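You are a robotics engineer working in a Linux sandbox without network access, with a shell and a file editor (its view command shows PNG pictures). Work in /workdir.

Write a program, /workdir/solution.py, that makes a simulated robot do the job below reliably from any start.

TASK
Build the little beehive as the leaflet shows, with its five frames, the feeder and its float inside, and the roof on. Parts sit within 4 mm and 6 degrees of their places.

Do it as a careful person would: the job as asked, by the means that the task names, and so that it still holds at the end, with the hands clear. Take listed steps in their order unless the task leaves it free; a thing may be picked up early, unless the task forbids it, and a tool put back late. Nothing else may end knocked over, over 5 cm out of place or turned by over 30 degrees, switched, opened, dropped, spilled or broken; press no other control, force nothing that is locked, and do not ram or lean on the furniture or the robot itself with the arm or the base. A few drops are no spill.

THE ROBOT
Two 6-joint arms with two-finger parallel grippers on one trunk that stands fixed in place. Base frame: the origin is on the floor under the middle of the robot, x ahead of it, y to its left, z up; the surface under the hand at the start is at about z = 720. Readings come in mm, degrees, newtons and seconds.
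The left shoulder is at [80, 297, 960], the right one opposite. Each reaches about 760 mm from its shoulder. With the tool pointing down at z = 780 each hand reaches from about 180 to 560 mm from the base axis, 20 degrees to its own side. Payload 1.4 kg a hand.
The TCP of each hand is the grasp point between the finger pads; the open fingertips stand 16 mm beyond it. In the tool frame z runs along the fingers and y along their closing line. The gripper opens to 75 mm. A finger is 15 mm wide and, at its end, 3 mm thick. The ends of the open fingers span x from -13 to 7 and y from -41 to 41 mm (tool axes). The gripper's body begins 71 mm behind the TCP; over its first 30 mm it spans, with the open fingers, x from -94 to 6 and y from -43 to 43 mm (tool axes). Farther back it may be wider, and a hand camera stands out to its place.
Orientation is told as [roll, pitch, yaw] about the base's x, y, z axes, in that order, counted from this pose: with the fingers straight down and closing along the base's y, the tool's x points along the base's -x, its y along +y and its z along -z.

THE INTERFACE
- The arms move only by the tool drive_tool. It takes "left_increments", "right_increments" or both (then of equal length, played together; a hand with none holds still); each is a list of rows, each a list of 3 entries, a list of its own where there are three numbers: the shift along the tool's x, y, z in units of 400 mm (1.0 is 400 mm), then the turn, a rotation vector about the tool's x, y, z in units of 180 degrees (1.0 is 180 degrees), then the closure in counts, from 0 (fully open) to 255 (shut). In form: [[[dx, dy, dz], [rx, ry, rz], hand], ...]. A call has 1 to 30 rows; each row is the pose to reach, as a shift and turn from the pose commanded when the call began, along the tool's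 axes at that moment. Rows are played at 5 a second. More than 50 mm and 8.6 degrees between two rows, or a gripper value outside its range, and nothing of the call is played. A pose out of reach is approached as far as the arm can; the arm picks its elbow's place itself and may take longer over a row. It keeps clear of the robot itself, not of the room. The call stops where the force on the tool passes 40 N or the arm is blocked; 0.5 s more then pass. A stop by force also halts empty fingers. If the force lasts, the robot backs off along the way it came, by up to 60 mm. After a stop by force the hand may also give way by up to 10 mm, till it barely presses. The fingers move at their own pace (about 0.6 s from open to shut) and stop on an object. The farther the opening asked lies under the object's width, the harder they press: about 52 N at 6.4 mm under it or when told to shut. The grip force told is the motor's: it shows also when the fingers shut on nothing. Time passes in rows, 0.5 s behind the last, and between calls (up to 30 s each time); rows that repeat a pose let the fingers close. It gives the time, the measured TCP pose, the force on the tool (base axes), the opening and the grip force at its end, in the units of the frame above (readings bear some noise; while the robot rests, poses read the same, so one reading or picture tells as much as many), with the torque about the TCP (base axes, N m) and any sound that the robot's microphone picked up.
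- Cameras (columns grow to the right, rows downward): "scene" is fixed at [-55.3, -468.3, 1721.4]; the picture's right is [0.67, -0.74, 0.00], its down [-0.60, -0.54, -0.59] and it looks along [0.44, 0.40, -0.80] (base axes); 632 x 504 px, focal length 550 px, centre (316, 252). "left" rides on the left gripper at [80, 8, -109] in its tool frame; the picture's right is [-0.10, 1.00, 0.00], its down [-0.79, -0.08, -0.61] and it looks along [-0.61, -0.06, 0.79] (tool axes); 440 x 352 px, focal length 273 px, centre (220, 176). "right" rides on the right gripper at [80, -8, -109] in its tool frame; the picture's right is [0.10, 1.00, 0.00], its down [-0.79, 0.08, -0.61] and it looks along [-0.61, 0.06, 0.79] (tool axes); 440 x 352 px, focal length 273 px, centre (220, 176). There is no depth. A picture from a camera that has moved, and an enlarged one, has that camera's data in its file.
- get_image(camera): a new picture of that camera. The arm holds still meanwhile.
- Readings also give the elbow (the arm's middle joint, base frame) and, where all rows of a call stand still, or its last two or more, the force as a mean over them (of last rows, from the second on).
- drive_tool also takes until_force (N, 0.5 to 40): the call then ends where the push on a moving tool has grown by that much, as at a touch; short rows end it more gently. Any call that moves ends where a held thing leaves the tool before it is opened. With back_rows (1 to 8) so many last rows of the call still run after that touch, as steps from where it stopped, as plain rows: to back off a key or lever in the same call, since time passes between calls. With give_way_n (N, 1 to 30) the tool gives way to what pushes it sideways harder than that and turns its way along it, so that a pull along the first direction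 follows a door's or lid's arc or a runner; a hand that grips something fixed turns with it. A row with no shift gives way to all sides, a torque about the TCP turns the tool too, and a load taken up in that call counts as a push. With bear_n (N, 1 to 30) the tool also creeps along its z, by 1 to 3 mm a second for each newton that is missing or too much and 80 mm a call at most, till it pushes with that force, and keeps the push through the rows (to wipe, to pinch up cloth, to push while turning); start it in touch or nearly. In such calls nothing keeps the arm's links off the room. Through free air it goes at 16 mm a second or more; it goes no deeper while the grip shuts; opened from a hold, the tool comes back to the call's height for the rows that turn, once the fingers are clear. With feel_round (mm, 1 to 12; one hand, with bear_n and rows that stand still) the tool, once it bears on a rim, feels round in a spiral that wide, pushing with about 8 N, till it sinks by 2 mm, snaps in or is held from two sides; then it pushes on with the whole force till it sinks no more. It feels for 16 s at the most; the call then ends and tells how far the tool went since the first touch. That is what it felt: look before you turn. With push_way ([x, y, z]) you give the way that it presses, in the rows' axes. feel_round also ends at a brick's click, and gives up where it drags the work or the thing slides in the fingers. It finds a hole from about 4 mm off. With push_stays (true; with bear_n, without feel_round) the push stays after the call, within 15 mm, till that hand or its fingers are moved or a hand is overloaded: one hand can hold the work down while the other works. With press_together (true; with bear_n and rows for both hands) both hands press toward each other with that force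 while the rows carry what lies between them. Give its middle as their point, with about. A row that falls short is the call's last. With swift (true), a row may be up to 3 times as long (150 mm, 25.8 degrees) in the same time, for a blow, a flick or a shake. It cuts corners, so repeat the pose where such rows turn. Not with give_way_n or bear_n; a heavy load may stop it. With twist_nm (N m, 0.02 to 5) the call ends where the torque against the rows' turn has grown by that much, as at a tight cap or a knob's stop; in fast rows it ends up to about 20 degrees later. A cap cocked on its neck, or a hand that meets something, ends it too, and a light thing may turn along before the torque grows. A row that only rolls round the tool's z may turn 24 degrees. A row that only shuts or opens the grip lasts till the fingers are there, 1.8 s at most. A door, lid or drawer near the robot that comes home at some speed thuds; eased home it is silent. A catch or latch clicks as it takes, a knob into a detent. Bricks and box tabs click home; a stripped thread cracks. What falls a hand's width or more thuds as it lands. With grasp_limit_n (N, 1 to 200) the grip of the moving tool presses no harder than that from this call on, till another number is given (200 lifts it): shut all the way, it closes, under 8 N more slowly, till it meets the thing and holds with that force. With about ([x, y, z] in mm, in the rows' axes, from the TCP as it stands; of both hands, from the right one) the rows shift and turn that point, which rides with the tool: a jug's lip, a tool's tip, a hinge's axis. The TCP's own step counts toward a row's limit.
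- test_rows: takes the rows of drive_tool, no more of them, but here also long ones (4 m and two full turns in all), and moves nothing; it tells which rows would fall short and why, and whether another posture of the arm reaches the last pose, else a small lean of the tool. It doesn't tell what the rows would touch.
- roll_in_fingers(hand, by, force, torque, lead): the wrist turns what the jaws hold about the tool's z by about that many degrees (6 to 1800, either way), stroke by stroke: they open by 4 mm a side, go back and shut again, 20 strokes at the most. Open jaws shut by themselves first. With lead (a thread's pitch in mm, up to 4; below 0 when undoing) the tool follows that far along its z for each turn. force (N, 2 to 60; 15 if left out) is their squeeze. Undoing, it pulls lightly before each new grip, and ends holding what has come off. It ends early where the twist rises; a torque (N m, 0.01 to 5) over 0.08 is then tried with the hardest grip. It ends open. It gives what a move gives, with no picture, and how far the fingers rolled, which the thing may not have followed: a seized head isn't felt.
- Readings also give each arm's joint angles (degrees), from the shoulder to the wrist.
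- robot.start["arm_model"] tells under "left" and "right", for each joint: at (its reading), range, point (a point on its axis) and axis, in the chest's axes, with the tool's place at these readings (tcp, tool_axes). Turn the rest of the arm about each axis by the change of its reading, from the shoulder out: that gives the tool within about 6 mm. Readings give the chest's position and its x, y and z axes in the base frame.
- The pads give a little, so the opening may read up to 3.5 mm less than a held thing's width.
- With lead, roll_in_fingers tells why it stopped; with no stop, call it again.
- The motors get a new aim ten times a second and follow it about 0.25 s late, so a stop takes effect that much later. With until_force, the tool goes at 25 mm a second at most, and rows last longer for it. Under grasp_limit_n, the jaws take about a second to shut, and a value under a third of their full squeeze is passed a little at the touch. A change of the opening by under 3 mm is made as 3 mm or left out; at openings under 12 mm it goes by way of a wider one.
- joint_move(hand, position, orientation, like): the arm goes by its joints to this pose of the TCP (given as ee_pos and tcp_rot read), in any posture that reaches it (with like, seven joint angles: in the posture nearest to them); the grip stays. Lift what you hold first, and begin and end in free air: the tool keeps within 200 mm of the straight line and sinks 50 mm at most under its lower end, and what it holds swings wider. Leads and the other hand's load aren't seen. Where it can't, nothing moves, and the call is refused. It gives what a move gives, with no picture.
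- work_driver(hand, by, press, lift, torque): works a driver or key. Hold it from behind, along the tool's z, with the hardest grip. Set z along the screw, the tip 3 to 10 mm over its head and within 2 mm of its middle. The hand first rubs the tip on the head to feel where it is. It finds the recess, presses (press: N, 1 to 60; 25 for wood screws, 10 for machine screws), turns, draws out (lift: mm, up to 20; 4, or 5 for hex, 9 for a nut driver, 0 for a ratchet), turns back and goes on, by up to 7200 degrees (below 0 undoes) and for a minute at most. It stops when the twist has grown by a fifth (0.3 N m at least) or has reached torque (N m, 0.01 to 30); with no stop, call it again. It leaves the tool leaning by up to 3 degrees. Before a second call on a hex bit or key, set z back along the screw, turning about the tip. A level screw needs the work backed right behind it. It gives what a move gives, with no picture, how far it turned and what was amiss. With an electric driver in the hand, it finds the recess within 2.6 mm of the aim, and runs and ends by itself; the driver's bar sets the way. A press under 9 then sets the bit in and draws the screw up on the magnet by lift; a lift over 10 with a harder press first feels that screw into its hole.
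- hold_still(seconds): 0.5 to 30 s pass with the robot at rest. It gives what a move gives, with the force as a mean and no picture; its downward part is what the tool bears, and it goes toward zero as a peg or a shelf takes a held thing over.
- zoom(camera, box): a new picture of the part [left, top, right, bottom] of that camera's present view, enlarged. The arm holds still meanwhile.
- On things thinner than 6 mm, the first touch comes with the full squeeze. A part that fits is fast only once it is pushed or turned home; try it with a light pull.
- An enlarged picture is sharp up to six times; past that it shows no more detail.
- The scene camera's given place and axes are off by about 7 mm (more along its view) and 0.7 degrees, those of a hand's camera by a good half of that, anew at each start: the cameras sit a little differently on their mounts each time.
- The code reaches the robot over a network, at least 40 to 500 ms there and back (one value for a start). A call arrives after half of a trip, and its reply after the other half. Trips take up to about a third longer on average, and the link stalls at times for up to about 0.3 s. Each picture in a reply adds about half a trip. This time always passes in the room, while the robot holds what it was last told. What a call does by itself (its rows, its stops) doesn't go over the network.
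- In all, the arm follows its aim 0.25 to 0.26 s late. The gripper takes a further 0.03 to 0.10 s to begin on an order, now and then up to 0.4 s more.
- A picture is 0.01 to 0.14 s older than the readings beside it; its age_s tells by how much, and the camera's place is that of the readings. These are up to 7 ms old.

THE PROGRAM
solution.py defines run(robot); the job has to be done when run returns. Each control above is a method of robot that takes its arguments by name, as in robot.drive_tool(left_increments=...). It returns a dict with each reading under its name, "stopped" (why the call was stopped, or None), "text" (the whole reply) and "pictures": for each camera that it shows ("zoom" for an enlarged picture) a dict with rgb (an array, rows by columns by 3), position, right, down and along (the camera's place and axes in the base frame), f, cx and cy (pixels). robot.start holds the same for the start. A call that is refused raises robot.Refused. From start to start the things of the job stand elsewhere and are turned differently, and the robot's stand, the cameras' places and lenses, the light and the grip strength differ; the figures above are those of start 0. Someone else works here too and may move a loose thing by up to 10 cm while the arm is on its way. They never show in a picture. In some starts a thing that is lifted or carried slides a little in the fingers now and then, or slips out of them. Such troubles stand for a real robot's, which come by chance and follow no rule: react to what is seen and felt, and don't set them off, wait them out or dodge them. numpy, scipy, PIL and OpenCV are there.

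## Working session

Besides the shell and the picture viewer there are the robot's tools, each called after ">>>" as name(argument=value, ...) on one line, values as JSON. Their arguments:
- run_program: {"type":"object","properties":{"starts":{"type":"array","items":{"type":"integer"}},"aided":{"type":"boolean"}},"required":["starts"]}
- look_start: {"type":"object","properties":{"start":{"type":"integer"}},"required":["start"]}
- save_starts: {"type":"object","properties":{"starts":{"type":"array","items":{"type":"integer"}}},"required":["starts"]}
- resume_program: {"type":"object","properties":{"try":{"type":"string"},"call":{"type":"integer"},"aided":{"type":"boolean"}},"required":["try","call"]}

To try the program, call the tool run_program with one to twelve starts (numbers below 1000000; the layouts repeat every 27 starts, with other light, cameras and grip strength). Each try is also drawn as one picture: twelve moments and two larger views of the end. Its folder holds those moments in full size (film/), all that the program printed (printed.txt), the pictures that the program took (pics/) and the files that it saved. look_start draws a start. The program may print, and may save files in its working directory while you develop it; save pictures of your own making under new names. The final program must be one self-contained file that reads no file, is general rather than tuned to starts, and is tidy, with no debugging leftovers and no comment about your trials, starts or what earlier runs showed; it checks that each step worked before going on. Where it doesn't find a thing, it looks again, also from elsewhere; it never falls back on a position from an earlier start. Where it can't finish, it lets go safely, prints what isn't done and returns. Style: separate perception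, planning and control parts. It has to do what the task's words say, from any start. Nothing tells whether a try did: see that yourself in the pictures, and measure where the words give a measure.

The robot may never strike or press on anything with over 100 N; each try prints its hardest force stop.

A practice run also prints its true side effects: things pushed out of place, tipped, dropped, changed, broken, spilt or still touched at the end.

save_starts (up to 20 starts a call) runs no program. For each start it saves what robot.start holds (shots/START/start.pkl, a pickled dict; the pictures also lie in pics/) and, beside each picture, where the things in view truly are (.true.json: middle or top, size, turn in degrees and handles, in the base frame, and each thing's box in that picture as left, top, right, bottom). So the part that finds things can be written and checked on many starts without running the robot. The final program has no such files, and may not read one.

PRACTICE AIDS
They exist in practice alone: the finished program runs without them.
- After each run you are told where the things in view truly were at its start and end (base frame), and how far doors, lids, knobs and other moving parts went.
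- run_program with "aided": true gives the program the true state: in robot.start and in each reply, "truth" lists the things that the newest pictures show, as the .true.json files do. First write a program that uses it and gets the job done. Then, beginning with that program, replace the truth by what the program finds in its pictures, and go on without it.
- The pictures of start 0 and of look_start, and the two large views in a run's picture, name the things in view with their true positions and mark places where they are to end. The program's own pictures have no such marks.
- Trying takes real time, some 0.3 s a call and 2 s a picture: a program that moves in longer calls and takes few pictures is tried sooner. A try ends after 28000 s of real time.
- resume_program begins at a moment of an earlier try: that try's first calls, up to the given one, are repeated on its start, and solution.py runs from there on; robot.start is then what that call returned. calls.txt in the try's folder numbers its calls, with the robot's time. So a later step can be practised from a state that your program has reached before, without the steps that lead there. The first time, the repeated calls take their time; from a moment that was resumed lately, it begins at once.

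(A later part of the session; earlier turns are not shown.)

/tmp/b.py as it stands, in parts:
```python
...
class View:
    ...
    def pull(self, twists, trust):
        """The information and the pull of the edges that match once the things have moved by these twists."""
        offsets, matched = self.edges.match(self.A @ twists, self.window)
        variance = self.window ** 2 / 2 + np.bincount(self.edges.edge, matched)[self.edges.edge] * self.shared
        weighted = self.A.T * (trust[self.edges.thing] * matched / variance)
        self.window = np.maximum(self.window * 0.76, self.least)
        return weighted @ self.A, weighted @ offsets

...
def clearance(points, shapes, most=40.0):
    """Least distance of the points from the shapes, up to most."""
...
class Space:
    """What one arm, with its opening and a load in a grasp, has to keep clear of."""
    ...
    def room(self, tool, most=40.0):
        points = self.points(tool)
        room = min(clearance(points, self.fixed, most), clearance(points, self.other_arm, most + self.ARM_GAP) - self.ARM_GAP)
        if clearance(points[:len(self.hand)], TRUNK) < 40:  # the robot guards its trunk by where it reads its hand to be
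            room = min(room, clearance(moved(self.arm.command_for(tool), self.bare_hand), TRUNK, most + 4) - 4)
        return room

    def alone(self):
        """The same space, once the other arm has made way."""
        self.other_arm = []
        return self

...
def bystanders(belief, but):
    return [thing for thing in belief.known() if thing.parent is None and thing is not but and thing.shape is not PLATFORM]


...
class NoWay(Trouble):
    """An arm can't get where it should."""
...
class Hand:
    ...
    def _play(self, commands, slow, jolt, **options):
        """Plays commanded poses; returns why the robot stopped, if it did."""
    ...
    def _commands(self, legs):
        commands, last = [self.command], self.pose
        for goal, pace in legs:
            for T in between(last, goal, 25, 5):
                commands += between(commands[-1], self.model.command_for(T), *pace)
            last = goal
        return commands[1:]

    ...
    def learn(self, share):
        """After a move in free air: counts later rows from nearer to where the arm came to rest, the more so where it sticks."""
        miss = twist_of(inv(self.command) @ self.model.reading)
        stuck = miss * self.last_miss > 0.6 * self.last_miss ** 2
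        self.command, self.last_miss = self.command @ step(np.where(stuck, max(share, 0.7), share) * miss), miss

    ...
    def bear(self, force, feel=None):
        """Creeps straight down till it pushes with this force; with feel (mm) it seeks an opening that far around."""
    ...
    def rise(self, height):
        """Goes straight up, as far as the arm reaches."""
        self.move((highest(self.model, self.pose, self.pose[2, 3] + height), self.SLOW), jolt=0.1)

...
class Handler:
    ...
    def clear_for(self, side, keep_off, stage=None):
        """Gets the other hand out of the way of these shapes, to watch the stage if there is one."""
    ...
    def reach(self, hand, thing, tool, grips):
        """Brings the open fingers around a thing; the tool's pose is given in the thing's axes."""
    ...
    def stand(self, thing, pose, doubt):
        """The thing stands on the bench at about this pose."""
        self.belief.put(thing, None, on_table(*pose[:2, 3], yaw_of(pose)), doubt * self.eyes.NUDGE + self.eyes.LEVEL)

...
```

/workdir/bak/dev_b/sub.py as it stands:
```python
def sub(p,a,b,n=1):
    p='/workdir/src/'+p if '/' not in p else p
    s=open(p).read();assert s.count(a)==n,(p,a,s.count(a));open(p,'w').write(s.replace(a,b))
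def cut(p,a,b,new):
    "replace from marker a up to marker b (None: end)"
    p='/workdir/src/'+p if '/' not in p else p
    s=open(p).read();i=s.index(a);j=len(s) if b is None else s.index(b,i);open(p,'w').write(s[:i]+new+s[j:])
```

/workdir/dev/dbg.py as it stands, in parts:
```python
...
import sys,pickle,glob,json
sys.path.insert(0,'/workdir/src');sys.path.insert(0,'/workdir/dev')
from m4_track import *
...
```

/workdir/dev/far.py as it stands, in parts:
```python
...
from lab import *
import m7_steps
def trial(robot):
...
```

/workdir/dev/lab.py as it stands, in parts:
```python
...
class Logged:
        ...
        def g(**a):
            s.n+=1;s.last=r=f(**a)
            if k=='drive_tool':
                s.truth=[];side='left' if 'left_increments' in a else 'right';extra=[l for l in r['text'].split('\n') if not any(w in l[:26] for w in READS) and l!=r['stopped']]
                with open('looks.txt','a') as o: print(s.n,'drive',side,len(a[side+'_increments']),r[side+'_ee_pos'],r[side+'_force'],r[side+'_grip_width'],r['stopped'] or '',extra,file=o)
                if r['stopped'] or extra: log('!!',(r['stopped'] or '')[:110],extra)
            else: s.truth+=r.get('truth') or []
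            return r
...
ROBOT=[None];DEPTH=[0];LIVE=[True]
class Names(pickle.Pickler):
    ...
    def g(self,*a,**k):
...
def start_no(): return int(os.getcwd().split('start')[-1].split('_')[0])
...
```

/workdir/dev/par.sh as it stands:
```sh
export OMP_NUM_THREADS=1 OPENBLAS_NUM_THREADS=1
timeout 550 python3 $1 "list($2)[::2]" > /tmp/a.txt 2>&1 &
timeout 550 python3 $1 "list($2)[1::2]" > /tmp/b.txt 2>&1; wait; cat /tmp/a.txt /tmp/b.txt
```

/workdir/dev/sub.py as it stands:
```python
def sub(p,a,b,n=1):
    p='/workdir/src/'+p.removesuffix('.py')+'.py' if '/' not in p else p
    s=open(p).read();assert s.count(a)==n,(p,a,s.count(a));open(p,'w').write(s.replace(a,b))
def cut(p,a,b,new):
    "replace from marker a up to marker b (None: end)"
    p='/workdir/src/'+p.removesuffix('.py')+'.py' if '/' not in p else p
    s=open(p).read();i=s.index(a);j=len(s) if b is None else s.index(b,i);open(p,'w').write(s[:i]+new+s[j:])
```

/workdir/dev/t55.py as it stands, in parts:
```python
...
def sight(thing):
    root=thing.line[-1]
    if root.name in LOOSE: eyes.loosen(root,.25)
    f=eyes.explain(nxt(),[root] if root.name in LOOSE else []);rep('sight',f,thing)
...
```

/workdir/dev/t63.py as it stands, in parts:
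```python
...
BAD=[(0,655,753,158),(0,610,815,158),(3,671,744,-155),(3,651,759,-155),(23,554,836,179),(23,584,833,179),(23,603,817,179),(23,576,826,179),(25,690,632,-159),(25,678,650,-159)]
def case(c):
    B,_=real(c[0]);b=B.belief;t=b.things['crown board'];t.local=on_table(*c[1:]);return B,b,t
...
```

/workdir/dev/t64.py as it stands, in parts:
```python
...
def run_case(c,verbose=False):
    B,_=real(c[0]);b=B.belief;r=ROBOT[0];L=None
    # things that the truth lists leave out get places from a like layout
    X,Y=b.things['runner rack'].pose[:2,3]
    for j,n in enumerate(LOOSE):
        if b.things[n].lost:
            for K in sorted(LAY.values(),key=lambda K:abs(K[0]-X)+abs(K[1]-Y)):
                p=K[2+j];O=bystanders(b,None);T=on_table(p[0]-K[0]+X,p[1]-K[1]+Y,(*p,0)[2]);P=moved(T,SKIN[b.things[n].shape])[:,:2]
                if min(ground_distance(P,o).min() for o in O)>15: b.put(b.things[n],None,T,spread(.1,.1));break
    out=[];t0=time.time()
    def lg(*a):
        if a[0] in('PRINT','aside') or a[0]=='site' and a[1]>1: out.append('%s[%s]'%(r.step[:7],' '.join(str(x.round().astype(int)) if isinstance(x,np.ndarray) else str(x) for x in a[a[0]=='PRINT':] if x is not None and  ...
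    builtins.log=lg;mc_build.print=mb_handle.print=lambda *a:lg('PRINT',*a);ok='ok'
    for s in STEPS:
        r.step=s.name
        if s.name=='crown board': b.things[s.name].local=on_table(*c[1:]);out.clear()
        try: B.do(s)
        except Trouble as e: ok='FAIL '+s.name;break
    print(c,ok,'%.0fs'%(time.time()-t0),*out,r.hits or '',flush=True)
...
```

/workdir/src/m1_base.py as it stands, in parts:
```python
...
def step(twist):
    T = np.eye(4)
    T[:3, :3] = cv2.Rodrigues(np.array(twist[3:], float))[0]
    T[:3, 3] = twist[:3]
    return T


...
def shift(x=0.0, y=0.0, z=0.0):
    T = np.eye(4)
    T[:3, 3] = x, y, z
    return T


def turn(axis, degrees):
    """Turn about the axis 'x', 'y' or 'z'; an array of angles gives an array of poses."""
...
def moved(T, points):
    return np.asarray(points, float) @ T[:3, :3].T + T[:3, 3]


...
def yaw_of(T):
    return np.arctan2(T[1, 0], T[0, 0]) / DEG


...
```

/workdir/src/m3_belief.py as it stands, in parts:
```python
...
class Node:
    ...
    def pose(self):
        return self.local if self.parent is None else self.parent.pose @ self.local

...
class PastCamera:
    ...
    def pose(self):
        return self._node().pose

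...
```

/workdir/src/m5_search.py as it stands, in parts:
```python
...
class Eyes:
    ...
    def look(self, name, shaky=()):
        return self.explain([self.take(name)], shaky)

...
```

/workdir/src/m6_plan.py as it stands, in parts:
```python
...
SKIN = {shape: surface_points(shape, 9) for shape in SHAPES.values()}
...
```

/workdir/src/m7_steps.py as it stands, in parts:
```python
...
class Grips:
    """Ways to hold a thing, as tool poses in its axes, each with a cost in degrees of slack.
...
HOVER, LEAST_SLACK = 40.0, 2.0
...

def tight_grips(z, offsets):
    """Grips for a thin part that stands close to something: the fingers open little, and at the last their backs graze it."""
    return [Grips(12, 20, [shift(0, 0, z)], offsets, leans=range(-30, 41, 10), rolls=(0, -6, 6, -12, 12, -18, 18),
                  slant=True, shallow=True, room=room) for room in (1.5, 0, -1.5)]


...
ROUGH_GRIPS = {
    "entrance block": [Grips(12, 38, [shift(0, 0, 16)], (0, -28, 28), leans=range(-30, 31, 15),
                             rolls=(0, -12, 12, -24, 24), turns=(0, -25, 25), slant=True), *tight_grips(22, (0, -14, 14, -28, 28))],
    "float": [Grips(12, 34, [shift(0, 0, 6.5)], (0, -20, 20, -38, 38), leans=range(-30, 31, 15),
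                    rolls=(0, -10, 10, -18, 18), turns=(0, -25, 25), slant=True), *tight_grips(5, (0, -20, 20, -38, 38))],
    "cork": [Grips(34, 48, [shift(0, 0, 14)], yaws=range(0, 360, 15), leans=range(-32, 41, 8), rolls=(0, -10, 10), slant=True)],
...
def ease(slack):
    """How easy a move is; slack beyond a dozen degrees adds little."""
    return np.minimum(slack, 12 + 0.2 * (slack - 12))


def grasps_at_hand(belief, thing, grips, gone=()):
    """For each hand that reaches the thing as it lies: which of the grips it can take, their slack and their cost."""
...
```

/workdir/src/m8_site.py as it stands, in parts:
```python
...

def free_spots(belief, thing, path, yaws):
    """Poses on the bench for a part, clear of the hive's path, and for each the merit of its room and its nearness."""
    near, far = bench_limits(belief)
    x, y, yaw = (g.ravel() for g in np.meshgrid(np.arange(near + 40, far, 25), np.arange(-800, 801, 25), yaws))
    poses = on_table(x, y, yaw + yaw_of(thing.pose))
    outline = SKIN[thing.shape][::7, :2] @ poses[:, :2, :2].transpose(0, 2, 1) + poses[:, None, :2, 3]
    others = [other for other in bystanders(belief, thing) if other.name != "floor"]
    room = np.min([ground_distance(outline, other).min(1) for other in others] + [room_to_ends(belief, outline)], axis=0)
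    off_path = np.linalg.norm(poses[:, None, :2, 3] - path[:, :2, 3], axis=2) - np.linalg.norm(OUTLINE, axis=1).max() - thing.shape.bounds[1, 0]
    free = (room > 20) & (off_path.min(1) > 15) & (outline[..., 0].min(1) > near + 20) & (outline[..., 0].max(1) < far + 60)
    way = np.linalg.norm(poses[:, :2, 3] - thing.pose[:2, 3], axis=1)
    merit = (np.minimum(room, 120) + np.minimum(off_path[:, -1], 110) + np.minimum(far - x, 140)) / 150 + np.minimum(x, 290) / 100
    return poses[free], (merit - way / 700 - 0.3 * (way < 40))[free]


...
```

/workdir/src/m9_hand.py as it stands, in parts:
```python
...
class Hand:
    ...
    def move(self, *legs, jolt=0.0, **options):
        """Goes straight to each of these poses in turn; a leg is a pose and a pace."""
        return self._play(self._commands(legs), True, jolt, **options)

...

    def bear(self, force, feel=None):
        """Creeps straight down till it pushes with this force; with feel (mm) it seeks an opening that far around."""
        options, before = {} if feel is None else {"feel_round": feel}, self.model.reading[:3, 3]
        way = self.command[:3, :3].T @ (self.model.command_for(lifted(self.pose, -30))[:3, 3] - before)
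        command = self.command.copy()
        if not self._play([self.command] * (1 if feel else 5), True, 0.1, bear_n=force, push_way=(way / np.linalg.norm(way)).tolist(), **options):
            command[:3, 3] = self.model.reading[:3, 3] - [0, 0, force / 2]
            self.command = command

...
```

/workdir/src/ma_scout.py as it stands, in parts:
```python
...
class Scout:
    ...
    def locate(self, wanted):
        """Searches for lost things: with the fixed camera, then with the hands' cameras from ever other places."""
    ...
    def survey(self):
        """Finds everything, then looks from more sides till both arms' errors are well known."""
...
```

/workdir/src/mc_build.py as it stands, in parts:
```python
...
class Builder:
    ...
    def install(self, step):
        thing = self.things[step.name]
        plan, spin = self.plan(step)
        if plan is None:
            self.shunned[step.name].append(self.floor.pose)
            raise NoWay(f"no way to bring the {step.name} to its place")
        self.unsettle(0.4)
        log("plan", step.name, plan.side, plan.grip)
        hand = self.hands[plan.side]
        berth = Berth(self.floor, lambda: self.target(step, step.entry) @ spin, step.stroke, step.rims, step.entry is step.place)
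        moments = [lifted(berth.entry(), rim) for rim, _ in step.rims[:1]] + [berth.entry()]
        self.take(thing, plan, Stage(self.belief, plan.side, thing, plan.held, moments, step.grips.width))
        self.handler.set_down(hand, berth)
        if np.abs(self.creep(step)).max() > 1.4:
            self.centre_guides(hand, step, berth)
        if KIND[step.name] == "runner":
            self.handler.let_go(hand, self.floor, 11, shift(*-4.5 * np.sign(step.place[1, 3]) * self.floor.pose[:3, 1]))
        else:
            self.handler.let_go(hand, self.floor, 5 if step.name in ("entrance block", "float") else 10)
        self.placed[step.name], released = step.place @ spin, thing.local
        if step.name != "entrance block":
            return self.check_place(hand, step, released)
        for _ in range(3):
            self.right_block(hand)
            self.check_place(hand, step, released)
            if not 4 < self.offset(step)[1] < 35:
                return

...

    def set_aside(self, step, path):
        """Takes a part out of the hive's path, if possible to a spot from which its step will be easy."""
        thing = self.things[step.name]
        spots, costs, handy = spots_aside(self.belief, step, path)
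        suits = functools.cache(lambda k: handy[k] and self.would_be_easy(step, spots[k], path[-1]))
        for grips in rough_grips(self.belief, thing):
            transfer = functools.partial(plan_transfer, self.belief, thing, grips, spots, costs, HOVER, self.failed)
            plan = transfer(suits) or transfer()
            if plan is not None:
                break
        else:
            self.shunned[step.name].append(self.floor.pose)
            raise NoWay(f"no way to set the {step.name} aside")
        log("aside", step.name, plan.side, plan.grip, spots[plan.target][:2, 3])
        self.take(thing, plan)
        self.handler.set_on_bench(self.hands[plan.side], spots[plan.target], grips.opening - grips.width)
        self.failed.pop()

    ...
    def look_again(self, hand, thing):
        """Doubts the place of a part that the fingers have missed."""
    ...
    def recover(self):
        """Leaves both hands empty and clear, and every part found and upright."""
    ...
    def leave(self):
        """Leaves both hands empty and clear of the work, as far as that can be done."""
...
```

```bash
cd /workdir; cp bak/src_t/m7_steps.py src/m7_steps.py; python3 - <<'EOF'
import sys;sys.path.insert(0,'/workdir/dev')
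from sub import *
sub('m7_steps','''

def tight_grips(z, offsets):''','''
# Where the shut fingertips press on a crown board that no grip reaches, to draw it nearer.
ON_BOARD = Grips(0, 0, [shift(x, y, 14) for x in (-80, -20, 20, 80) for y in (-55, -20, 20, 55) if max(abs(x), abs(y)) > 20],
                 yaws=range(0, 360, 15), leans=(20, 35, 50), shallow=True)


def tight_grips(z, offsets):''')
sub('m8_site','''def free_spots(belief, thing, path, yaws):''','''def plan_draw(belief, board):
    """The hand, the pose of its fingertips on the crown board, and the shift that best draws the board nearer; or None."""
    others, options = [(thing.shape, thing.pose) for thing in bystanders(belief, board)], []
    for side, free, slack, costs in grasps_at_hand(belief, board, ON_BOARD):
        ways = (board.pose @ ON_BOARD.held[free] @ [0, 0, 16, 1] - board.pose[:, 3])[:, :3] * (1, 1, 0)  # this way the board trails straight
        ways *= 90 / np.linalg.norm(ways, axis=1, keepdims=True)
        nearer = np.linalg.norm(board.middle - SHOULDER[side]) - np.linalg.norm(board.middle + ways - SHOULDER[side], axis=1)
        options += [(ease(slack[k]) - costs[k] + nearer[k] / 8, side, ON_BOARD.held[free[k]], ways[k]) for k in np.nonzero(nearer > 30)[0]]
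    for _, side, tool, way in sorted(options, key=lambda option: -option[0]):
        space, poses = Space(belief, side, 0, ignore=[board]).alone(), [shift(*share * way) @ board.pose for share in (0.3, 0.6, 1)]
        if all(clearance(moved(T, SKIN[board.shape]), others) > 10 and space.room(T @ tool) > 10 and space.arm.slack(T @ tool) > 0 for T in poses):
            return side, tool, way
    return None


def free_spots(belief, thing, path, yaws):''')
sub('m9_hand','''    def bear(self, force, feel=None):
        """Creeps straight down till it pushes with this force; with feel (mm) it seeks an opening that far around."""''','''    def bear(self, force, *legs, feel=None):
        """Creeps straight down till it pushes with this force, and so goes along the legs; with feel (mm) it seeks an opening that far around."""''')
sub('m9_hand','''        command = self.command.copy()
        if not self._play([self.command] * (1 if feel else 5), True, 0.1, bear_n=force, push_way=(way / np.linalg.norm(way)).tolist(), **options):
''','''        commands = [self.command] * (1 if feel else 5) + self._commands(legs)
        command = commands[-1].copy()
        if not self._play(commands, True, 0.1, bear_n=force, push_way=(way / np.linalg.norm(way)).tolist(), **options):
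''')
sub('mc_build','''    def set_aside(self, step, path):''','''    def draw_nearer(self, board):
        """Slides the crown board toward the robot under the shut fingertips; tells whether there was a way to."""
        plan = plan_draw(self.belief, board)
        if plan is None:
            return False
        side, tool, way = plan
        log("NOTE draw", side, tw(tool), way)
        hand = self.hands[side]
        self.handler.clear_for(side, ())
        self.handler.reach(hand, board, tool, ON_BOARD)
        hand.bear(5, (shift(*way) @ hand.pose, (5, 1.5)))
        self.handler.stand(board, hand.pose @ inv(tool), 1.0)
        hand.rise(HOVER)
        hand.learn(1.0)
        self.handler.sight(hand, board)
        return True

    def set_aside(self, step, path):''')
sub('mc_build','''        else:
            self.shunned[step.name].append(self.floor.pose)
            raise NoWay(f"no way to set the {step.name} aside")''','''        else:
            if step.name == "crown board" and self.draw_nearer(thing):
                return
            self.shunned[step.name].append(self.floor.pose)
            raise NoWay(f"no way to set the {step.name} aside")''')
EOF
grep -n "\.bear(" src/*.py; cd dev; bash par.sh t64.py "range(10)"
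```

```text
src/mb_handle.py:221:                hand.bear(5, feel=3)
src/mb_handle.py:240:                hand.bear(force, feel=3 if force > 5 else None)
src/mc_build.py:207:        hand.bear(5, (shift(*way) @ hand.pose, (5, 1.5)))
(0, 655, 753, 158) ok 51s 
(3, 671, 744, -155) ok 41s crown b[aside crown board left 866 [340 700]] 
(23, 554, 836, 179) ok 41s {('ARM', 'float', 'clear_for', 'watch', '_go_to_first'): -2}
(23, 603, 817, 179) ok 40s {('ARM', 'float', 'clear_for', 'watch', '_go_to_first'): -2}
(25, 690, 632, -159) ok 46s crown b[aside crown board left 546 [440 600]] 
(0, 610, 815, 158) ok 51s 
(3, 651, 759, -155) ok 41s crown b[aside crown board left 889 [340 700]] 
(23, 584, 833, 179) ok 40s {('ARM', 'float', 'clear_for', 'watch', '_go_to_first'): -2}
(23, 576, 826, 179) ok 40s {('ARM', 'float', 'clear_for', 'watch', '_go_to_first'): -2}
(25, 678, 650, -159) ok 46s crown b[aside crown board left 546 [440 600]] 
```

```bash
cd /workdir; cat > dev/far.py <<'EOF'
"draws the crown board nearer, twice"
from lab import *
def trial(robot):
    B=Builder(Logged(robot));ROBOT[0]=B.eyes.robot;B.scout.survey();s=STEP['crown board'];t=B.things[s.name]
    if start_no()>26:
        keep=np.nonzero(np.abs(ON_BOARD.held[:,2,2])<np.cos(45*DEG))[0];g=ON_BOARD;g.held,g.open,g.costs=g.held[keep],g.open[keep],g.costs[keep]
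    for _ in range(2):
        try: a=t.pose;ok=B.draw_nearer(t);print('drawn',ok,a[:2,3].round(),'to',t.pose[:2,3].round(),round(yaw_of(inv(a)@t.pose)))
        except Trouble as e: print('trouble',e,t.pose[:2,3].round());B.recover()
    B.leave();B.eyes.look('scene')
EOF
```

```text
(no output)
```

>>> run_program(starts=[50,0,30,25])

```text
start 50: the program ran to its end; ended at 248 s after 87 calls; force stops 0; side effects: none; picture: runs/070_start50/film.png
truly, at the start (base frame, mm): hive floor middle [440.0, 200.0, 785.0], turned 80.0 degrees; hive end wall middle [425.0, 580.0, 785.0], turned -90.0 degrees; hive end wall middle [425.0, 543.0, 785.0], turned -90.0 degrees; hive front wall middle [425.0, 499.0, 785.0], turned 0.0 degrees; hive back wall middle [425.0, 446.0, 785.0], turned 0.0 degrees; notched runner middle [425.0, 403.0, 743.0], turned 0.0 degrees; notched runner middle [425.0, 370.0, 743.0], turned 0.0 degrees; comb frame middle [455.0, 28.0, 774.0], turned -90.0 degrees; comb frame middle [455.0, -12.0, 774.0], turned -90.0 degrees; comb frame middle [455.0, -52.0, 774.0], turned -90.0 degrees; comb frame middle [455.0, -92.0, 774.0], turned -90.0 degrees; comb frame middle [455.0, -132.0, 774.0], turned -90.0 degrees; syrup feeder middle [455.0, -172.0, 774.0], turned -90.0 degrees; feeder float middle [307.0, -134.0, 726.0], turned -58.0 degrees; entrance block middle [242.0, 541.0, 735.0], turned -71.0 degrees; crown board middle [528.0, 809.0, 734.0], turned 179.0 degrees
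truly, at the end (base frame, mm): hive floor middle [440.0, 200.0, 785.0], turned 80.0 degrees; hive end wall middle [425.0, 580.0, 785.0], turned -90.0 degrees; hive end wall middle [425.0, 543.0, 785.0], turned -90.0 degrees; hive front wall middle [425.0, 499.0, 785.0], turned 0.0 degrees; hive back wall middle [425.0, 446.0, 785.0], turned 0.0 degrees; notched runner middle [425.0, 403.0, 743.0], turned 0.0 degrees; notched runner middle [425.0, 370.0, 743.0], turned 0.0 degrees; comb frame middle [455.0, 28.0, 774.0], turned -90.0 degrees; comb frame middle [455.0, -12.0, 774.0], turned -90.0 degrees; comb frame middle [455.0, -52.0, 774.0], turned -90.0 degrees; comb frame middle [455.0, -92.0, 774.0], turned -90.0 degrees; comb frame middle [455.0, -132.0, 774.0], turned -90.0 degrees; syrup feeder middle [455.0, -172.0, 774.0], turned -90.0 degrees; feeder float middle [307.0, -134.0, 726.0], turned -58.0 degrees; entrance block middle [242.0, 541.0, 735.0], turned -71.0 degrees; crown board middle [529.0, 810.0, 734.0], turned 180.0 degrees
trouble the crown board has been moved [515. 807.]
trouble the crown board has been moved [518. 808.]

start 0: the program ran to its end; ended at 209 s after 88 calls; force stops 0; side effects: none; picture: runs/070_start0/film.png
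truly, at the start (base frame, mm): hive floor middle [484.0, 206.0, 785.0], turned 179.0 degrees; hive end wall middle [475.0, 543.0, 785.0], turned -90.0 degrees; hive front wall middle [475.0, 499.0, 785.0], turned 0.0 degrees; hive back wall middle [475.0, 446.0, 785.0], turned 0.0 degrees; notched runner middle [475.0, 403.0, 743.0], turned 0.0 degrees; notched runner middle [475.0, 370.0, 743.0], turned 0.0 degrees; comb frame middle [505.0, 28.0, 774.0], turned -90.0 degrees; comb frame middle [505.0, -12.0, 774.0], turned -90.0 degrees; comb frame middle [505.0, -52.0, 774.0], turned -90.0 degrees; comb frame middle [505.0, -92.0, 774.0], turned -90.0 degrees; comb frame middle [505.0, -132.0, 774.0], turned -90.0 degrees; syrup feeder middle [505.0, -172.0, 774.0], turned -90.0 degrees; feeder float middle [348.0, -11.0, 726.0], turned -3.0 degrees; entrance block middle [309.0, 352.0, 735.0], turned -97.0 degrees; crown board middle [557.0, 755.0, 734.0], turned 158.0 degrees; feed hole cork middle [317.0, 80.0, 732.0], turned 24.0 degrees
truly, at the end (base frame, mm): hive floor middle [484.0, 206.0, 785.0], turned 179.0 degrees; hive end wall middle [475.0, 580.0, 785.0], turned -90.0 degrees; hive end wall middle [475.0, 543.0, 785.0], turned -90.0 degrees; hive front wall middle [475.0, 499.0, 785.0], turned 0.0 degrees; hive back wall middle [475.0, 446.0, 785.0], turned 0.0 degrees; notched runner middle [475.0, 403.0, 743.0], turned 0.0 degrees; notched runner middle [475.0, 370.0, 743.0], turned 0.0 degrees; comb frame middle [505.0, 28.0, 774.0], turned -90.0 degrees; comb frame middle [505.0, -12.0, 774.0], turned -90.0 degrees; comb frame middle [505.0, -52.0, 774.0], turned -90.0 degrees; comb frame middle [505.0, -92.0, 774.0], turned -90.0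 degrees; comb frame middle [505.0, -132.0, 774.0], turned -90.0 degrees; syrup feeder middle [505.0, -172.0, 774.0], turned -90.0 degrees; feeder float middle [348.0, -11.0, 726.0], turned -3.0 degrees; entrance block middle [309.0, 352.0, 735.0], turned -97.0 degrees; crown board middle [558.0, 756.0, 734.0], turned 158.0 degrees
trouble the crown board has been moved [541. 755.]
trouble the crown board has been moved [544. 755.]

start 30: the program ran to its end; ended at 229 s after 91 calls; force stops 0; side effects: none; picture: runs/070_start30/film.png
truly, at the start (base frame, mm): hive floor middle [409.0, 161.0, 785.0], turned 170.0 degrees; hive end wall middle [425.0, 530.0, 785.0], turned -90.0 degrees; hive end wall middle [425.0, 493.0, 785.0], turned -90.0 degrees; hive front wall middle [425.0, 449.0, 785.0], turned 0.0 degrees; hive back wall middle [425.0, 396.0, 785.0], turned 0.0 degrees; notched runner middle [425.0, 353.0, 743.0], turned 0.0 degrees; notched runner middle [425.0, 320.0, 743.0], turned 0.0 degrees; comb frame middle [455.0, -62.0, 774.0], turned -90.0 degrees; comb frame middle [455.0, -102.0, 774.0], turned -90.0 degrees; comb frame middle [455.0, -142.0, 774.0], turned -90.0 degrees; comb frame middle [455.0, -182.0, 774.0], turned -90.0 degrees; syrup feeder middle [455.0, -222.0, 774.0], turned -90.0 degrees; feeder float middle [277.0, -261.0, 726.0], turned 108.0 degrees; entrance block middle [230.0, 275.0, 735.0], turned 112.0 degrees; crown board middle [573.0, 744.0, 734.0], turned -155.0 degrees; feed hole cork middle [224.0, -64.0, 732.0], turned 98.0 degrees
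truly, at the end (base frame, mm): hive floor middle [409.0, 161.0, 785.0], turned 170.0 degrees; hive end wall middle [425.0, 530.0, 785.0], turned -90.0 degrees; hive end wall middle [425.0, 493.0, 785.0], turned -90.0 degrees; hive front wall middle [425.0, 449.0, 785.0], turned 0.0 degrees; hive back wall middle [425.0, 396.0, 785.0], turned 0.0 degrees; notched runner middle [425.0, 353.0, 743.0], turned 0.0 degrees; notched runner middle [425.0, 320.0, 743.0], turned 0.0 degrees; comb frame middle [455.0, -22.0, 774.0], turned -90.0 degrees; comb frame middle [455.0, -62.0, 774.0], turned -90.0 degrees; comb frame middle [455.0, -102.0, 774.0], turned -90.0 degrees; comb frame middle [455.0, -142.0, 774.0], turned -90.0 degrees; comb frame middle [455.0, -182.0, 774.0], turned -90.0 degrees; syrup feeder middle [455.0, -222.0, 774.0], turned -90.0 degrees; feeder float middle [277.0, -261.0, 726.0], turned 108.0 degrees; entrance block middle [230.0, 275.0, 735.0], turned 112.0 degrees; crown board middle [573.0, 744.0, 734.0], turned -155.0 degrees
trouble the crown board has been moved [552. 731.]
trouble the crown board has been moved [565. 741.]

start 25: the program ran to its end; ended at 179 s after 70 calls; force stops 0; side effects: none; picture: runs/070_start25/film.png
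truly, at the start (base frame, mm): hive floor middle [465.0, 37.0, 785.0], turned -83.0 degrees; hive end wall middle [525.0, 430.0, 785.0], turned -90.0 degrees; hive end wall middle [525.0, 393.0, 785.0], turned -90.0 degrees; hive front wall middle [525.0, 349.0, 785.0], turned 0.0 degrees; hive back wall middle [525.0, 296.0, 785.0], turned 0.0 degrees; notched runner middle [525.0, 253.0, 743.0], turned 0.0 degrees; notched runner middle [525.0, 220.0, 743.0], turned 0.0 degrees; comb frame middle [555.0, -122.0, 774.0], turned -90.0 degrees; comb frame middle [555.0, -162.0, 774.0], turned -90.0 degrees; comb frame middle [555.0, -202.0, 774.0], turned -90.0 degrees; comb frame middle [555.0, -242.0, 774.0], turned -90.0 degrees; comb frame middle [555.0, -282.0, 774.0], turned -90.0 degrees; syrup feeder middle [555.0, -322.0, 774.0], turned -90.0 degrees; feeder float middle [441.0, -376.0, 726.0], turned -118.0 degrees; entrance block middle [353.0, 253.0, 735.0], turned -68.0 degrees; crown board middle [606.0, 637.0, 734.0], turned -159.0 degrees
truly, at the end (base frame, mm): hive floor middle [465.0, 37.0, 785.0], turned -83.0 degrees; hive end wall middle [525.0, 430.0, 785.0], turned -90.0 degrees; hive end wall middle [525.0, 393.0, 785.0], turned -90.0 degrees; hive front wall middle [525.0, 349.0, 785.0], turned 0.0 degrees; hive back wall middle [525.0, 296.0, 785.0], turned 0.0 degrees; notched runner middle [525.0, 253.0, 743.0], turned 0.0 degrees; notched runner middle [525.0, 220.0, 743.0], turned 0.0 degrees; comb frame middle [555.0, -122.0, 774.0], turned -90.0 degrees; comb frame middle [555.0, -162.0, 774.0], turned -90.0 degrees; comb frame middle [555.0, -202.0, 774.0], turned -90.0 degrees; comb frame middle [555.0, -242.0, 774.0],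 turned -90.0 degrees; comb frame middle [555.0, -282.0, 774.0], turned -90.0 degrees; syrup feeder middle [555.0, -322.0, 774.0], turned -90.0 degrees; feeder float middle [441.0, -376.0, 726.0], turned -118.0 degrees; entrance block middle [353.0, 253.0, 735.0], turned -68.0 degrees; crown board middle [606.0, 637.0, 734.0], turned -159.0 degrees
trouble the crown board has been moved [590. 625.]
trouble the crown board has been moved [602. 637.]
```

```bash
cd /workdir; for s in 50 0; do grep -E "draw|reach|!!|NOTE" runs/070_start$s/log.txt | cut -c1-250; n=$(grep -m1 "NOTE draw" runs/070_start$s/log.txt | cut -d' ' -f1); awk -v n=$n '$1>n && $1<n+16' runs/070_start$s/looks.txt | cut -c1-220; done
```

```text
62 NOTE draw left -90.6 -61.1 29.3 -33.9 126.4 15.8 -75.3 -49.3 0.0
68 reach crown board -0.6 -0.4 0.3 0.4 0.1 -0.0
72 NOTE draw left -90.6 -61.1 29.3 -33.9 126.4 15.8 -74.5 -50.4 0.0
77 reach crown board 0.9 1.3 -1.9 0.1 0.4 -0.4
79 reach crown board -0.2 -1.2 -0.1 -0.0 0.3 -0.1
63 drive left 3 [166.1, 572.5, 1112.7] [-0.2, 0.4, 0.2] 0.0  []
64 drive left 19 [436.6, 748.6, 787.6] [-1.1, -1.5, 1.6] 0.0  []
65 left camera 273 crown board:0.81/350
66 drive left 2 [437.4, 749.5, 772.6] [-1.8, -3.1, 1.6] 0.0  []
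67 drive left 5 [439.2, 749.4, 748.4] [-1.6, -1.8, 1.2] 0.0  []
68 left camera 273 crown board:0.75/221
69 drive left 25 [381.5, 719.4, 734.8] [7.8, 2.1, 9.2] 0.0  []
70 drive left 5 [365.8, 700.8, 753.6] [2.4, 2.9, -3.1] 0.0  []
71 left camera 273 wall rack:0.92/13 end wall 2:0.40/33 crown board:0.72/171
72 drive left 4 [365.6, 699.4, 792.1] [0.1, 0.2, -1.7] 0.0  []
73 drive left 2 [428.2, 744.9, 790.4] [-2.8, -5.9, 2.2] 0.0  []
74 left camera 273 crown board:0.82/344
75 drive left 2 [436.9, 749.0, 773.0] [-2.5, -2.9, -0.5] 0.0  []
76 drive left 5 [437.4, 748.2, 748.7] [-1.2, 0.1, 2.0] 0.0  []
77 left camera 273 crown board:0.75/224
60 NOTE draw left 86.1 65.6 29.3 125.0 72.1 -58.3 -87.9 -19.1 0.0
66 reach crown board 0.5 0.8 0.3 -0.1 0.1 0.0
70 NOTE draw left 86.1 65.6 29.3 125.0 72.1 -58.3 -87.1 -22.8 0.0
75 reach crown board 1.8 1.7 -0.6 -0.4 0.6 -0.4
77 reach crown board 1.9 1.5 -0.1 -0.3 0.3 -0.3
79 reach crown board 0.7 0.1 0.1 0.1 0.1 0.0
61 drive left 3 [166.0, 584.4, 1117.0] [0.7, 0.4, 0.5] 0.0  []
62 drive left 17 [450.7, 733.1, 796.9] [1.8, 0.1, 1.9] 0.0  []
63 left camera 273 crown board:0.86/339
64 drive left 2 [452.2, 731.3, 779.7] [-1.4, -1.8, 1.9] 0.0  []
65 drive left 5 [453.8, 731.1, 756.0] [-2.1, -2.0, 1.8] 0.0  []
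66 left camera 273 crown board:0.80/217
67 drive left 25 [381.2, 729.8, 743.8] [7.7, 4.2, 10.5] 0.0  []
68 drive left 5 [365.7, 713.9, 761.8] [1.5, 2.2, -3.0] 0.0  []
69 left camera 273 crown board:0.78/171
70 drive left 4 [365.9, 713.6, 801.9] [1.5, 2.0, -3.4] 0.0  []
71 drive left 2 [441.0, 724.1, 798.2] [-1.5, -3.1, 0.3] 0.0  []
72 left camera 273 crown board:0.85/318
73 drive left 2 [451.8, 732.2, 782.1] [-3.2, -2.3, 3.2] 0.0  []
74 drive left 5 [450.9, 731.1, 754.2] [-2.2, -3.1, 2.3] 0.0  []
75 left camera 273 crown board:0.80/212
```

```bash
cd /workdir; cp bak/src_t/m7_steps.py bak/src_t/m8_site.py bak/src_t/m9_hand.py bak/src_t/mc_build.py src/; python3 - <<'EOF'
import sys;sys.path.insert(0,'/workdir/dev')
from sub import *
sub('m7_steps','''

def tight_grips(z, offsets):''','''
# Where the shut fingertips hook behind a batten of a crown board that no grip reaches, and how far they then pull.
BEHIND_BATTEN, PULL = Grips(0, 0, [shift(x, y, 15) for x in (-30, -20, 20, 30) for y in (0, -25, 25, -48, 48)],
                            yaws=range(0, 360, 10), leans=(25, 40, 48, 56), shallow=True, room=2.5), 90.0


def tight_grips(z, offsets):''')
sub('m8_site','''def free_spots(belief, thing, path, yaws):''','''def plan_pull(belief, board):
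    """The hand, the pose of its fingertips behind a batten, and the shift that best pulls the crown board nearer; or None."""
    others, options = [(thing.shape, thing.pose) for thing in bystanders(belief, board)], []
    for side, free, slack, costs in grasps_at_hand(belief, board, BEHIND_BATTEN):
        for tool, merit in zip(BEHIND_BATTEN.held[free], ease(slack) - costs):
            x, y, _ = moved(tool, (0, 0, 16))
            way, arm = np.sign(x) * PULL * board.pose[:3, 0], board.middle - SHOULDER[side]
            options += [(merit - abs(y) / 20, side, tool, way, -0.3 * np.sign(x) * y)] * bool(way @ arm < 0)
    for _, side, tool, way, swing in sorted(options, key=lambda option: -option[0]):
        space, poses = Space(belief, side, 0, ignore=[board]).alone(), [shift(*share * way) @ board.pose for share in (0.5, 1)]
        if all(clearance(moved(T @ turn("z", angle), SKIN[board.shape]), others) > 5 and space.room(T @ tool) > 10 and space.arm.slack(T @ tool) > 0
               for T in poses for angle in (0, swing)):
            return side, tool, way
    return None


def free_spots(belief, thing, path, yaws):''')
sub('mc_build','''    def set_aside(self, step, path):''','''    def pull_nearer(self, board):
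        """Pulls the crown board toward the robot with the shut fingertips; tells whether there was a way to."""
        plan = plan_pull(self.belief, board)
        if plan is None:
            return False
        side, tool, way = plan
        log("NOTE pull", side, moved(tool, (0, 0, 16)), tool[:3, 2] * 100, way)
        hand = self.hands[side]
        self.handler.clear_for(side, ())
        self.handler.reach(hand, board, tool, BEHIND_BATTEN)
        hand.move((shift(*way) @ hand.pose, (5, 1.5)), jolt=0.1)
        self.look_again(hand, board)
        self.scout.locate([board])
        return True

    def set_aside(self, step, path):''')
sub('mc_build','''        else:
            self.shunned[step.name].append(self.floor.pose)
            raise NoWay(f"no way to set the {step.name} aside")''','''        else:
            if step.name == "crown board" and self.pull_nearer(thing):
                return
            self.shunned[step.name].append(self.floor.pose)
            raise NoWay(f"no way to set the {step.name} aside")''')
EOF
cd dev; cat > t65.py <<'EOF'
from t63 import *
for c in BAD:
    B,b,t=case(c)
    for n in SLOTS: b.things[n].lost=True
    t0=time.time();p=plan_pull(b,t)
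    if p is None: print(c,None);continue
    s,tool,way=p;x,y,_=moved(tool,(0,0,16));a=b.arms[s]
    print(c,'tip',moved(tool,(0,0,16)).round(),'lean %.0f'%(np.arccos(-tool[2,2])/DEG),'slack %.0f'%a.slack(t.pose@tool),way.round(),'%.1fs'%(time.time()-t0),end=' ')
    t.local=shift(*way*.65)@t.local@turn('z',-.3*np.sign(x)*y)
    print('then',[(len(f),round(float(x.max()))) for g in ROUGH_GRIPS['crown board'] for s,f,x,_ in grasps_at_hand(b,t,g)])
EOF
OMP_NUM_THREADS=1 python3 t65.py
```

```text
(0, 655, 753, 158) None
(0, 610, 815, 158) None
(3, 671, 744, -155) None
(3, 651, 759, -155) None
(23, 554, 836, 179) tip [20. 48. 20.] lean 48 slack 11 [-90.   2.   0.] 0.0s then [(8, 13), (5, 19)]
(23, 584, 833, 179) None
(23, 603, 817, 179) None
(23, 576, 826, 179) tip [20. 48. 20.] lean 48 slack 7 [-90.   2.   0.] 0.0s then [(5, 12), (3, 17)]
(25, 690, 632, -159) tip [20. 25. 20.] lean 48 slack 6 [-84. -32.   0.] 0.1s then [(24, 22), (15, 22)]
(25, 678, 650, -159) tip [20. 48. 20.] lean 48 slack 9 [-84. -32.   0.] 0.1s then [(26, 23), (17, 17)]
```

```bash
cd /workdir/dev; cat > t66.py <<'EOF'
from t63 import *
S=[(x,y) for x in (20,28) for y in (25,40,50)]
O=[(l,r) for l in (0,20,35,48) for r in (0,-30,30,-45,45,-55,55,-62,62)]
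Y=range(0,360,10)
G={o:Grips(0,0,[shift(x,y,17) for x,y in S],yaws=Y,leans=[o[0]],rolls=[o[1]],shallow=True,room=2.5) for o in O}
for c in BAD:
    B,b,t=case(c)
    for n in SLOTS: b.things[n].lost=True
    out=[]
    for o,g in G.items():
        for s,f,x,_ in grasps_at_hand(b,t,g):
            k=x.argmax();out.append((round(float(x[k])),o,S[f[k]//36],round(np.arccos(-g.open[f[k]][2,2])/DEG)))
    print(c,len(out),*sorted(out,reverse=True)[:6])
EOF
OMP_NUM_THREADS=1 python3 t66.py
```

```text
(0, 655, 753, 158) 23 (24, (48, 55), (20, 50), 67) (24, (35, 62), (20, 50), 67) (22, (35, 55), (20, 50), 62) (21, (48, 45), (20, 50), 62) (21, (20, 55), (20, 50), 57) (20, (20, 62), (20, 40), 64)
(0, 610, 815, 158) 24 (23, (48, 55), (20, 50), 67) (23, (35, 62), (20, 50), 67) (22, (20, 62), (20, 50), 64) (22, (0, 62), (20, 50), 62) (21, (48, -55), (20, 50), 67) (21, (35, 55), (20, 50), 62)
(3, 671, 744, -155) 0
(3, 651, 759, -155) 2 (7, (48, -45), (20, 50), 62) (3, (35, -45), (20, 50), 55)
(23, 554, 836, 179) 22 (27, (35, 62), (20, 50), 67) (26, (48, 55), (20, 50), 67) (26, (48, -55), (20, 50), 67) (26, (35, 55), (20, 50), 62) (25, (48, 45), (20, 50), 62) (25, (48, -45), (20, 50), 62)
(23, 584, 833, 179) 19 (23, (35, 62), (20, 50), 67) (22, (48, 55), (20, 50), 67) (21, (48, -45), (20, 50), 62) (21, (48, -55), (20, 50), 67) (21, (35, 55), (20, 50), 62) (21, (20, 62), (20, 50), 64)
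(23, 603, 817, 179) 17 (22, (35, 62), (20, 50), 67) (20, (48, 55), (20, 50), 67) (20, (48, -55), (20, 50), 67) (20, (35, 55), (20, 50), 62) (19, (48, 45), (20, 50), 62) (19, (48, -45), (20, 50), 62)
(23, 576, 826, 179) 21 (25, (35, 62), (20, 50), 67) (24, (48, 55), (20, 50), 67) (24, (48, -55), (20, 50), 67) (24, (35, 55), (20, 50), 62) (23, (48, -45), (20, 50), 62) (23, (20, 62), (20, 50), 64)
(25, 690, 632, -159) 6 (14, (48, -45), (20, 50), 62) (12, (35, -45), (20, 50), 55) (8, (48, 30), (20, 50), 55) (7, (48, 0), (20, 50), 48) (6, (48, -30), (20, 50), 55) (3, (35, -30), (20, 25), 45)
(25, 678, 650, -159) 6 (16, (48, -45), (20, 50), 62) (15, (35, -45), (20, 50), 55) (11, (48, 30), (20, 50), 55) (9, (48, 0), (20, 50), 48) (9, (48, -30), (20, 50), 55) (6, (35, -30), (20, 50), 45)
```

```bash
cd /workdir; python3 - <<'EOF'
import sys;sys.path.insert(0,'/workdir/dev')
from sub import *
cut('m7_steps','BEHIND_BATTEN, PULL =','\n\ndef tight_grips','''BEHIND_BATTEN, PULL = Grips(0, 0, [shift(x, y, 16) for x in (-20, 20) for y in (-25, 25, -48, 48)], yaws=range(0, 360, 10),
                            leans=(35, 48), rolls=(0, -30, 30, -45, 45), shallow=True, room=2.5), 90.0
''')
sub('m8_site','zip(BEHIND_BATTEN.held[free], ease(slack) - costs)','zip(BEHIND_BATTEN.open[free], ease(slack) - 0.3 * costs)')
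EOF
cd dev; OMP_NUM_THREADS=1 python3 t65.py; cd ..; cat > dev/far.py <<'EOF'
"pulls the crown board nearer, with the hand lying low"
from lab import *
def trial(robot):
    B=Builder(Logged(robot));ROBOT[0]=B.eyes.robot;B.scout.survey();s=STEP['crown board'];t=B.things[s.name];g=BEHIND_BATTEN
    least=54 if start_no()>26 else 45
    tips=g.open@[0,0,16,1]
    keep=np.nonzero((np.abs(g.open[:,2,2])<np.cos(least*DEG))&(np.abs(tips[:,1])>40))[0];g.held,g.open,g.costs=g.held[keep],g.open[keep],g.costs[keep]
    for _ in range(1):
        try: a=t.pose;ok=B.pull_nearer(t);print('pulled',ok,a[:2,3].round(),'to',t.pose[:2,3].round(),round(yaw_of(inv(a)@t.pose)))
        except Trouble as e: print('trouble',e,t.pose[:2,3].round());B.recover()
    B.leave();B.eyes.look('scene')
EOF
```

```text
(0, 655, 753, 158) tip [20. 48. 21.] lean 55 slack 15 [-83.  34.   0.] 0.1s then [(2, 11)]
(0, 610, 815, 158) tip [20. 48. 21.] lean 55 slack 13 [-83.  34.   0.] 0.1s then [(2, 4)]
(3, 671, 744, -155) None
(3, 651, 759, -155) None
(23, 554, 836, 179) tip [20. 48. 21.] lean 48 slack 11 [-90.   2.   0.] 0.2s then [(8, 13), (5, 19)]
(23, 584, 833, 179) tip [20. 48. 21.] lean 55 slack 14 [-90.   2.   0.] 0.1s then [(3, 7), (2, 14)]
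(23, 603, 817, 179) tip [20. 48. 21.] lean 55 slack 13 [-90.   2.   0.] 0.1s then [(3, 7), (2, 13)]
(23, 576, 826, 179) tip [20. 48. 21.] lean 55 slack 17 [-90.   2.   0.] 0.2s then [(5, 12), (3, 17)]
(25, 690, 632, -159) tip [20. 25. 21.] lean 48 slack 6 [-84. -32.   0.] 0.2s then [(24, 22), (15, 22)]
(25, 678, 650, -159) tip [20. 25. 21.] lean 48 slack 8 [-84. -32.   0.] 0.2s then [(26, 21), (15, 20)]
```

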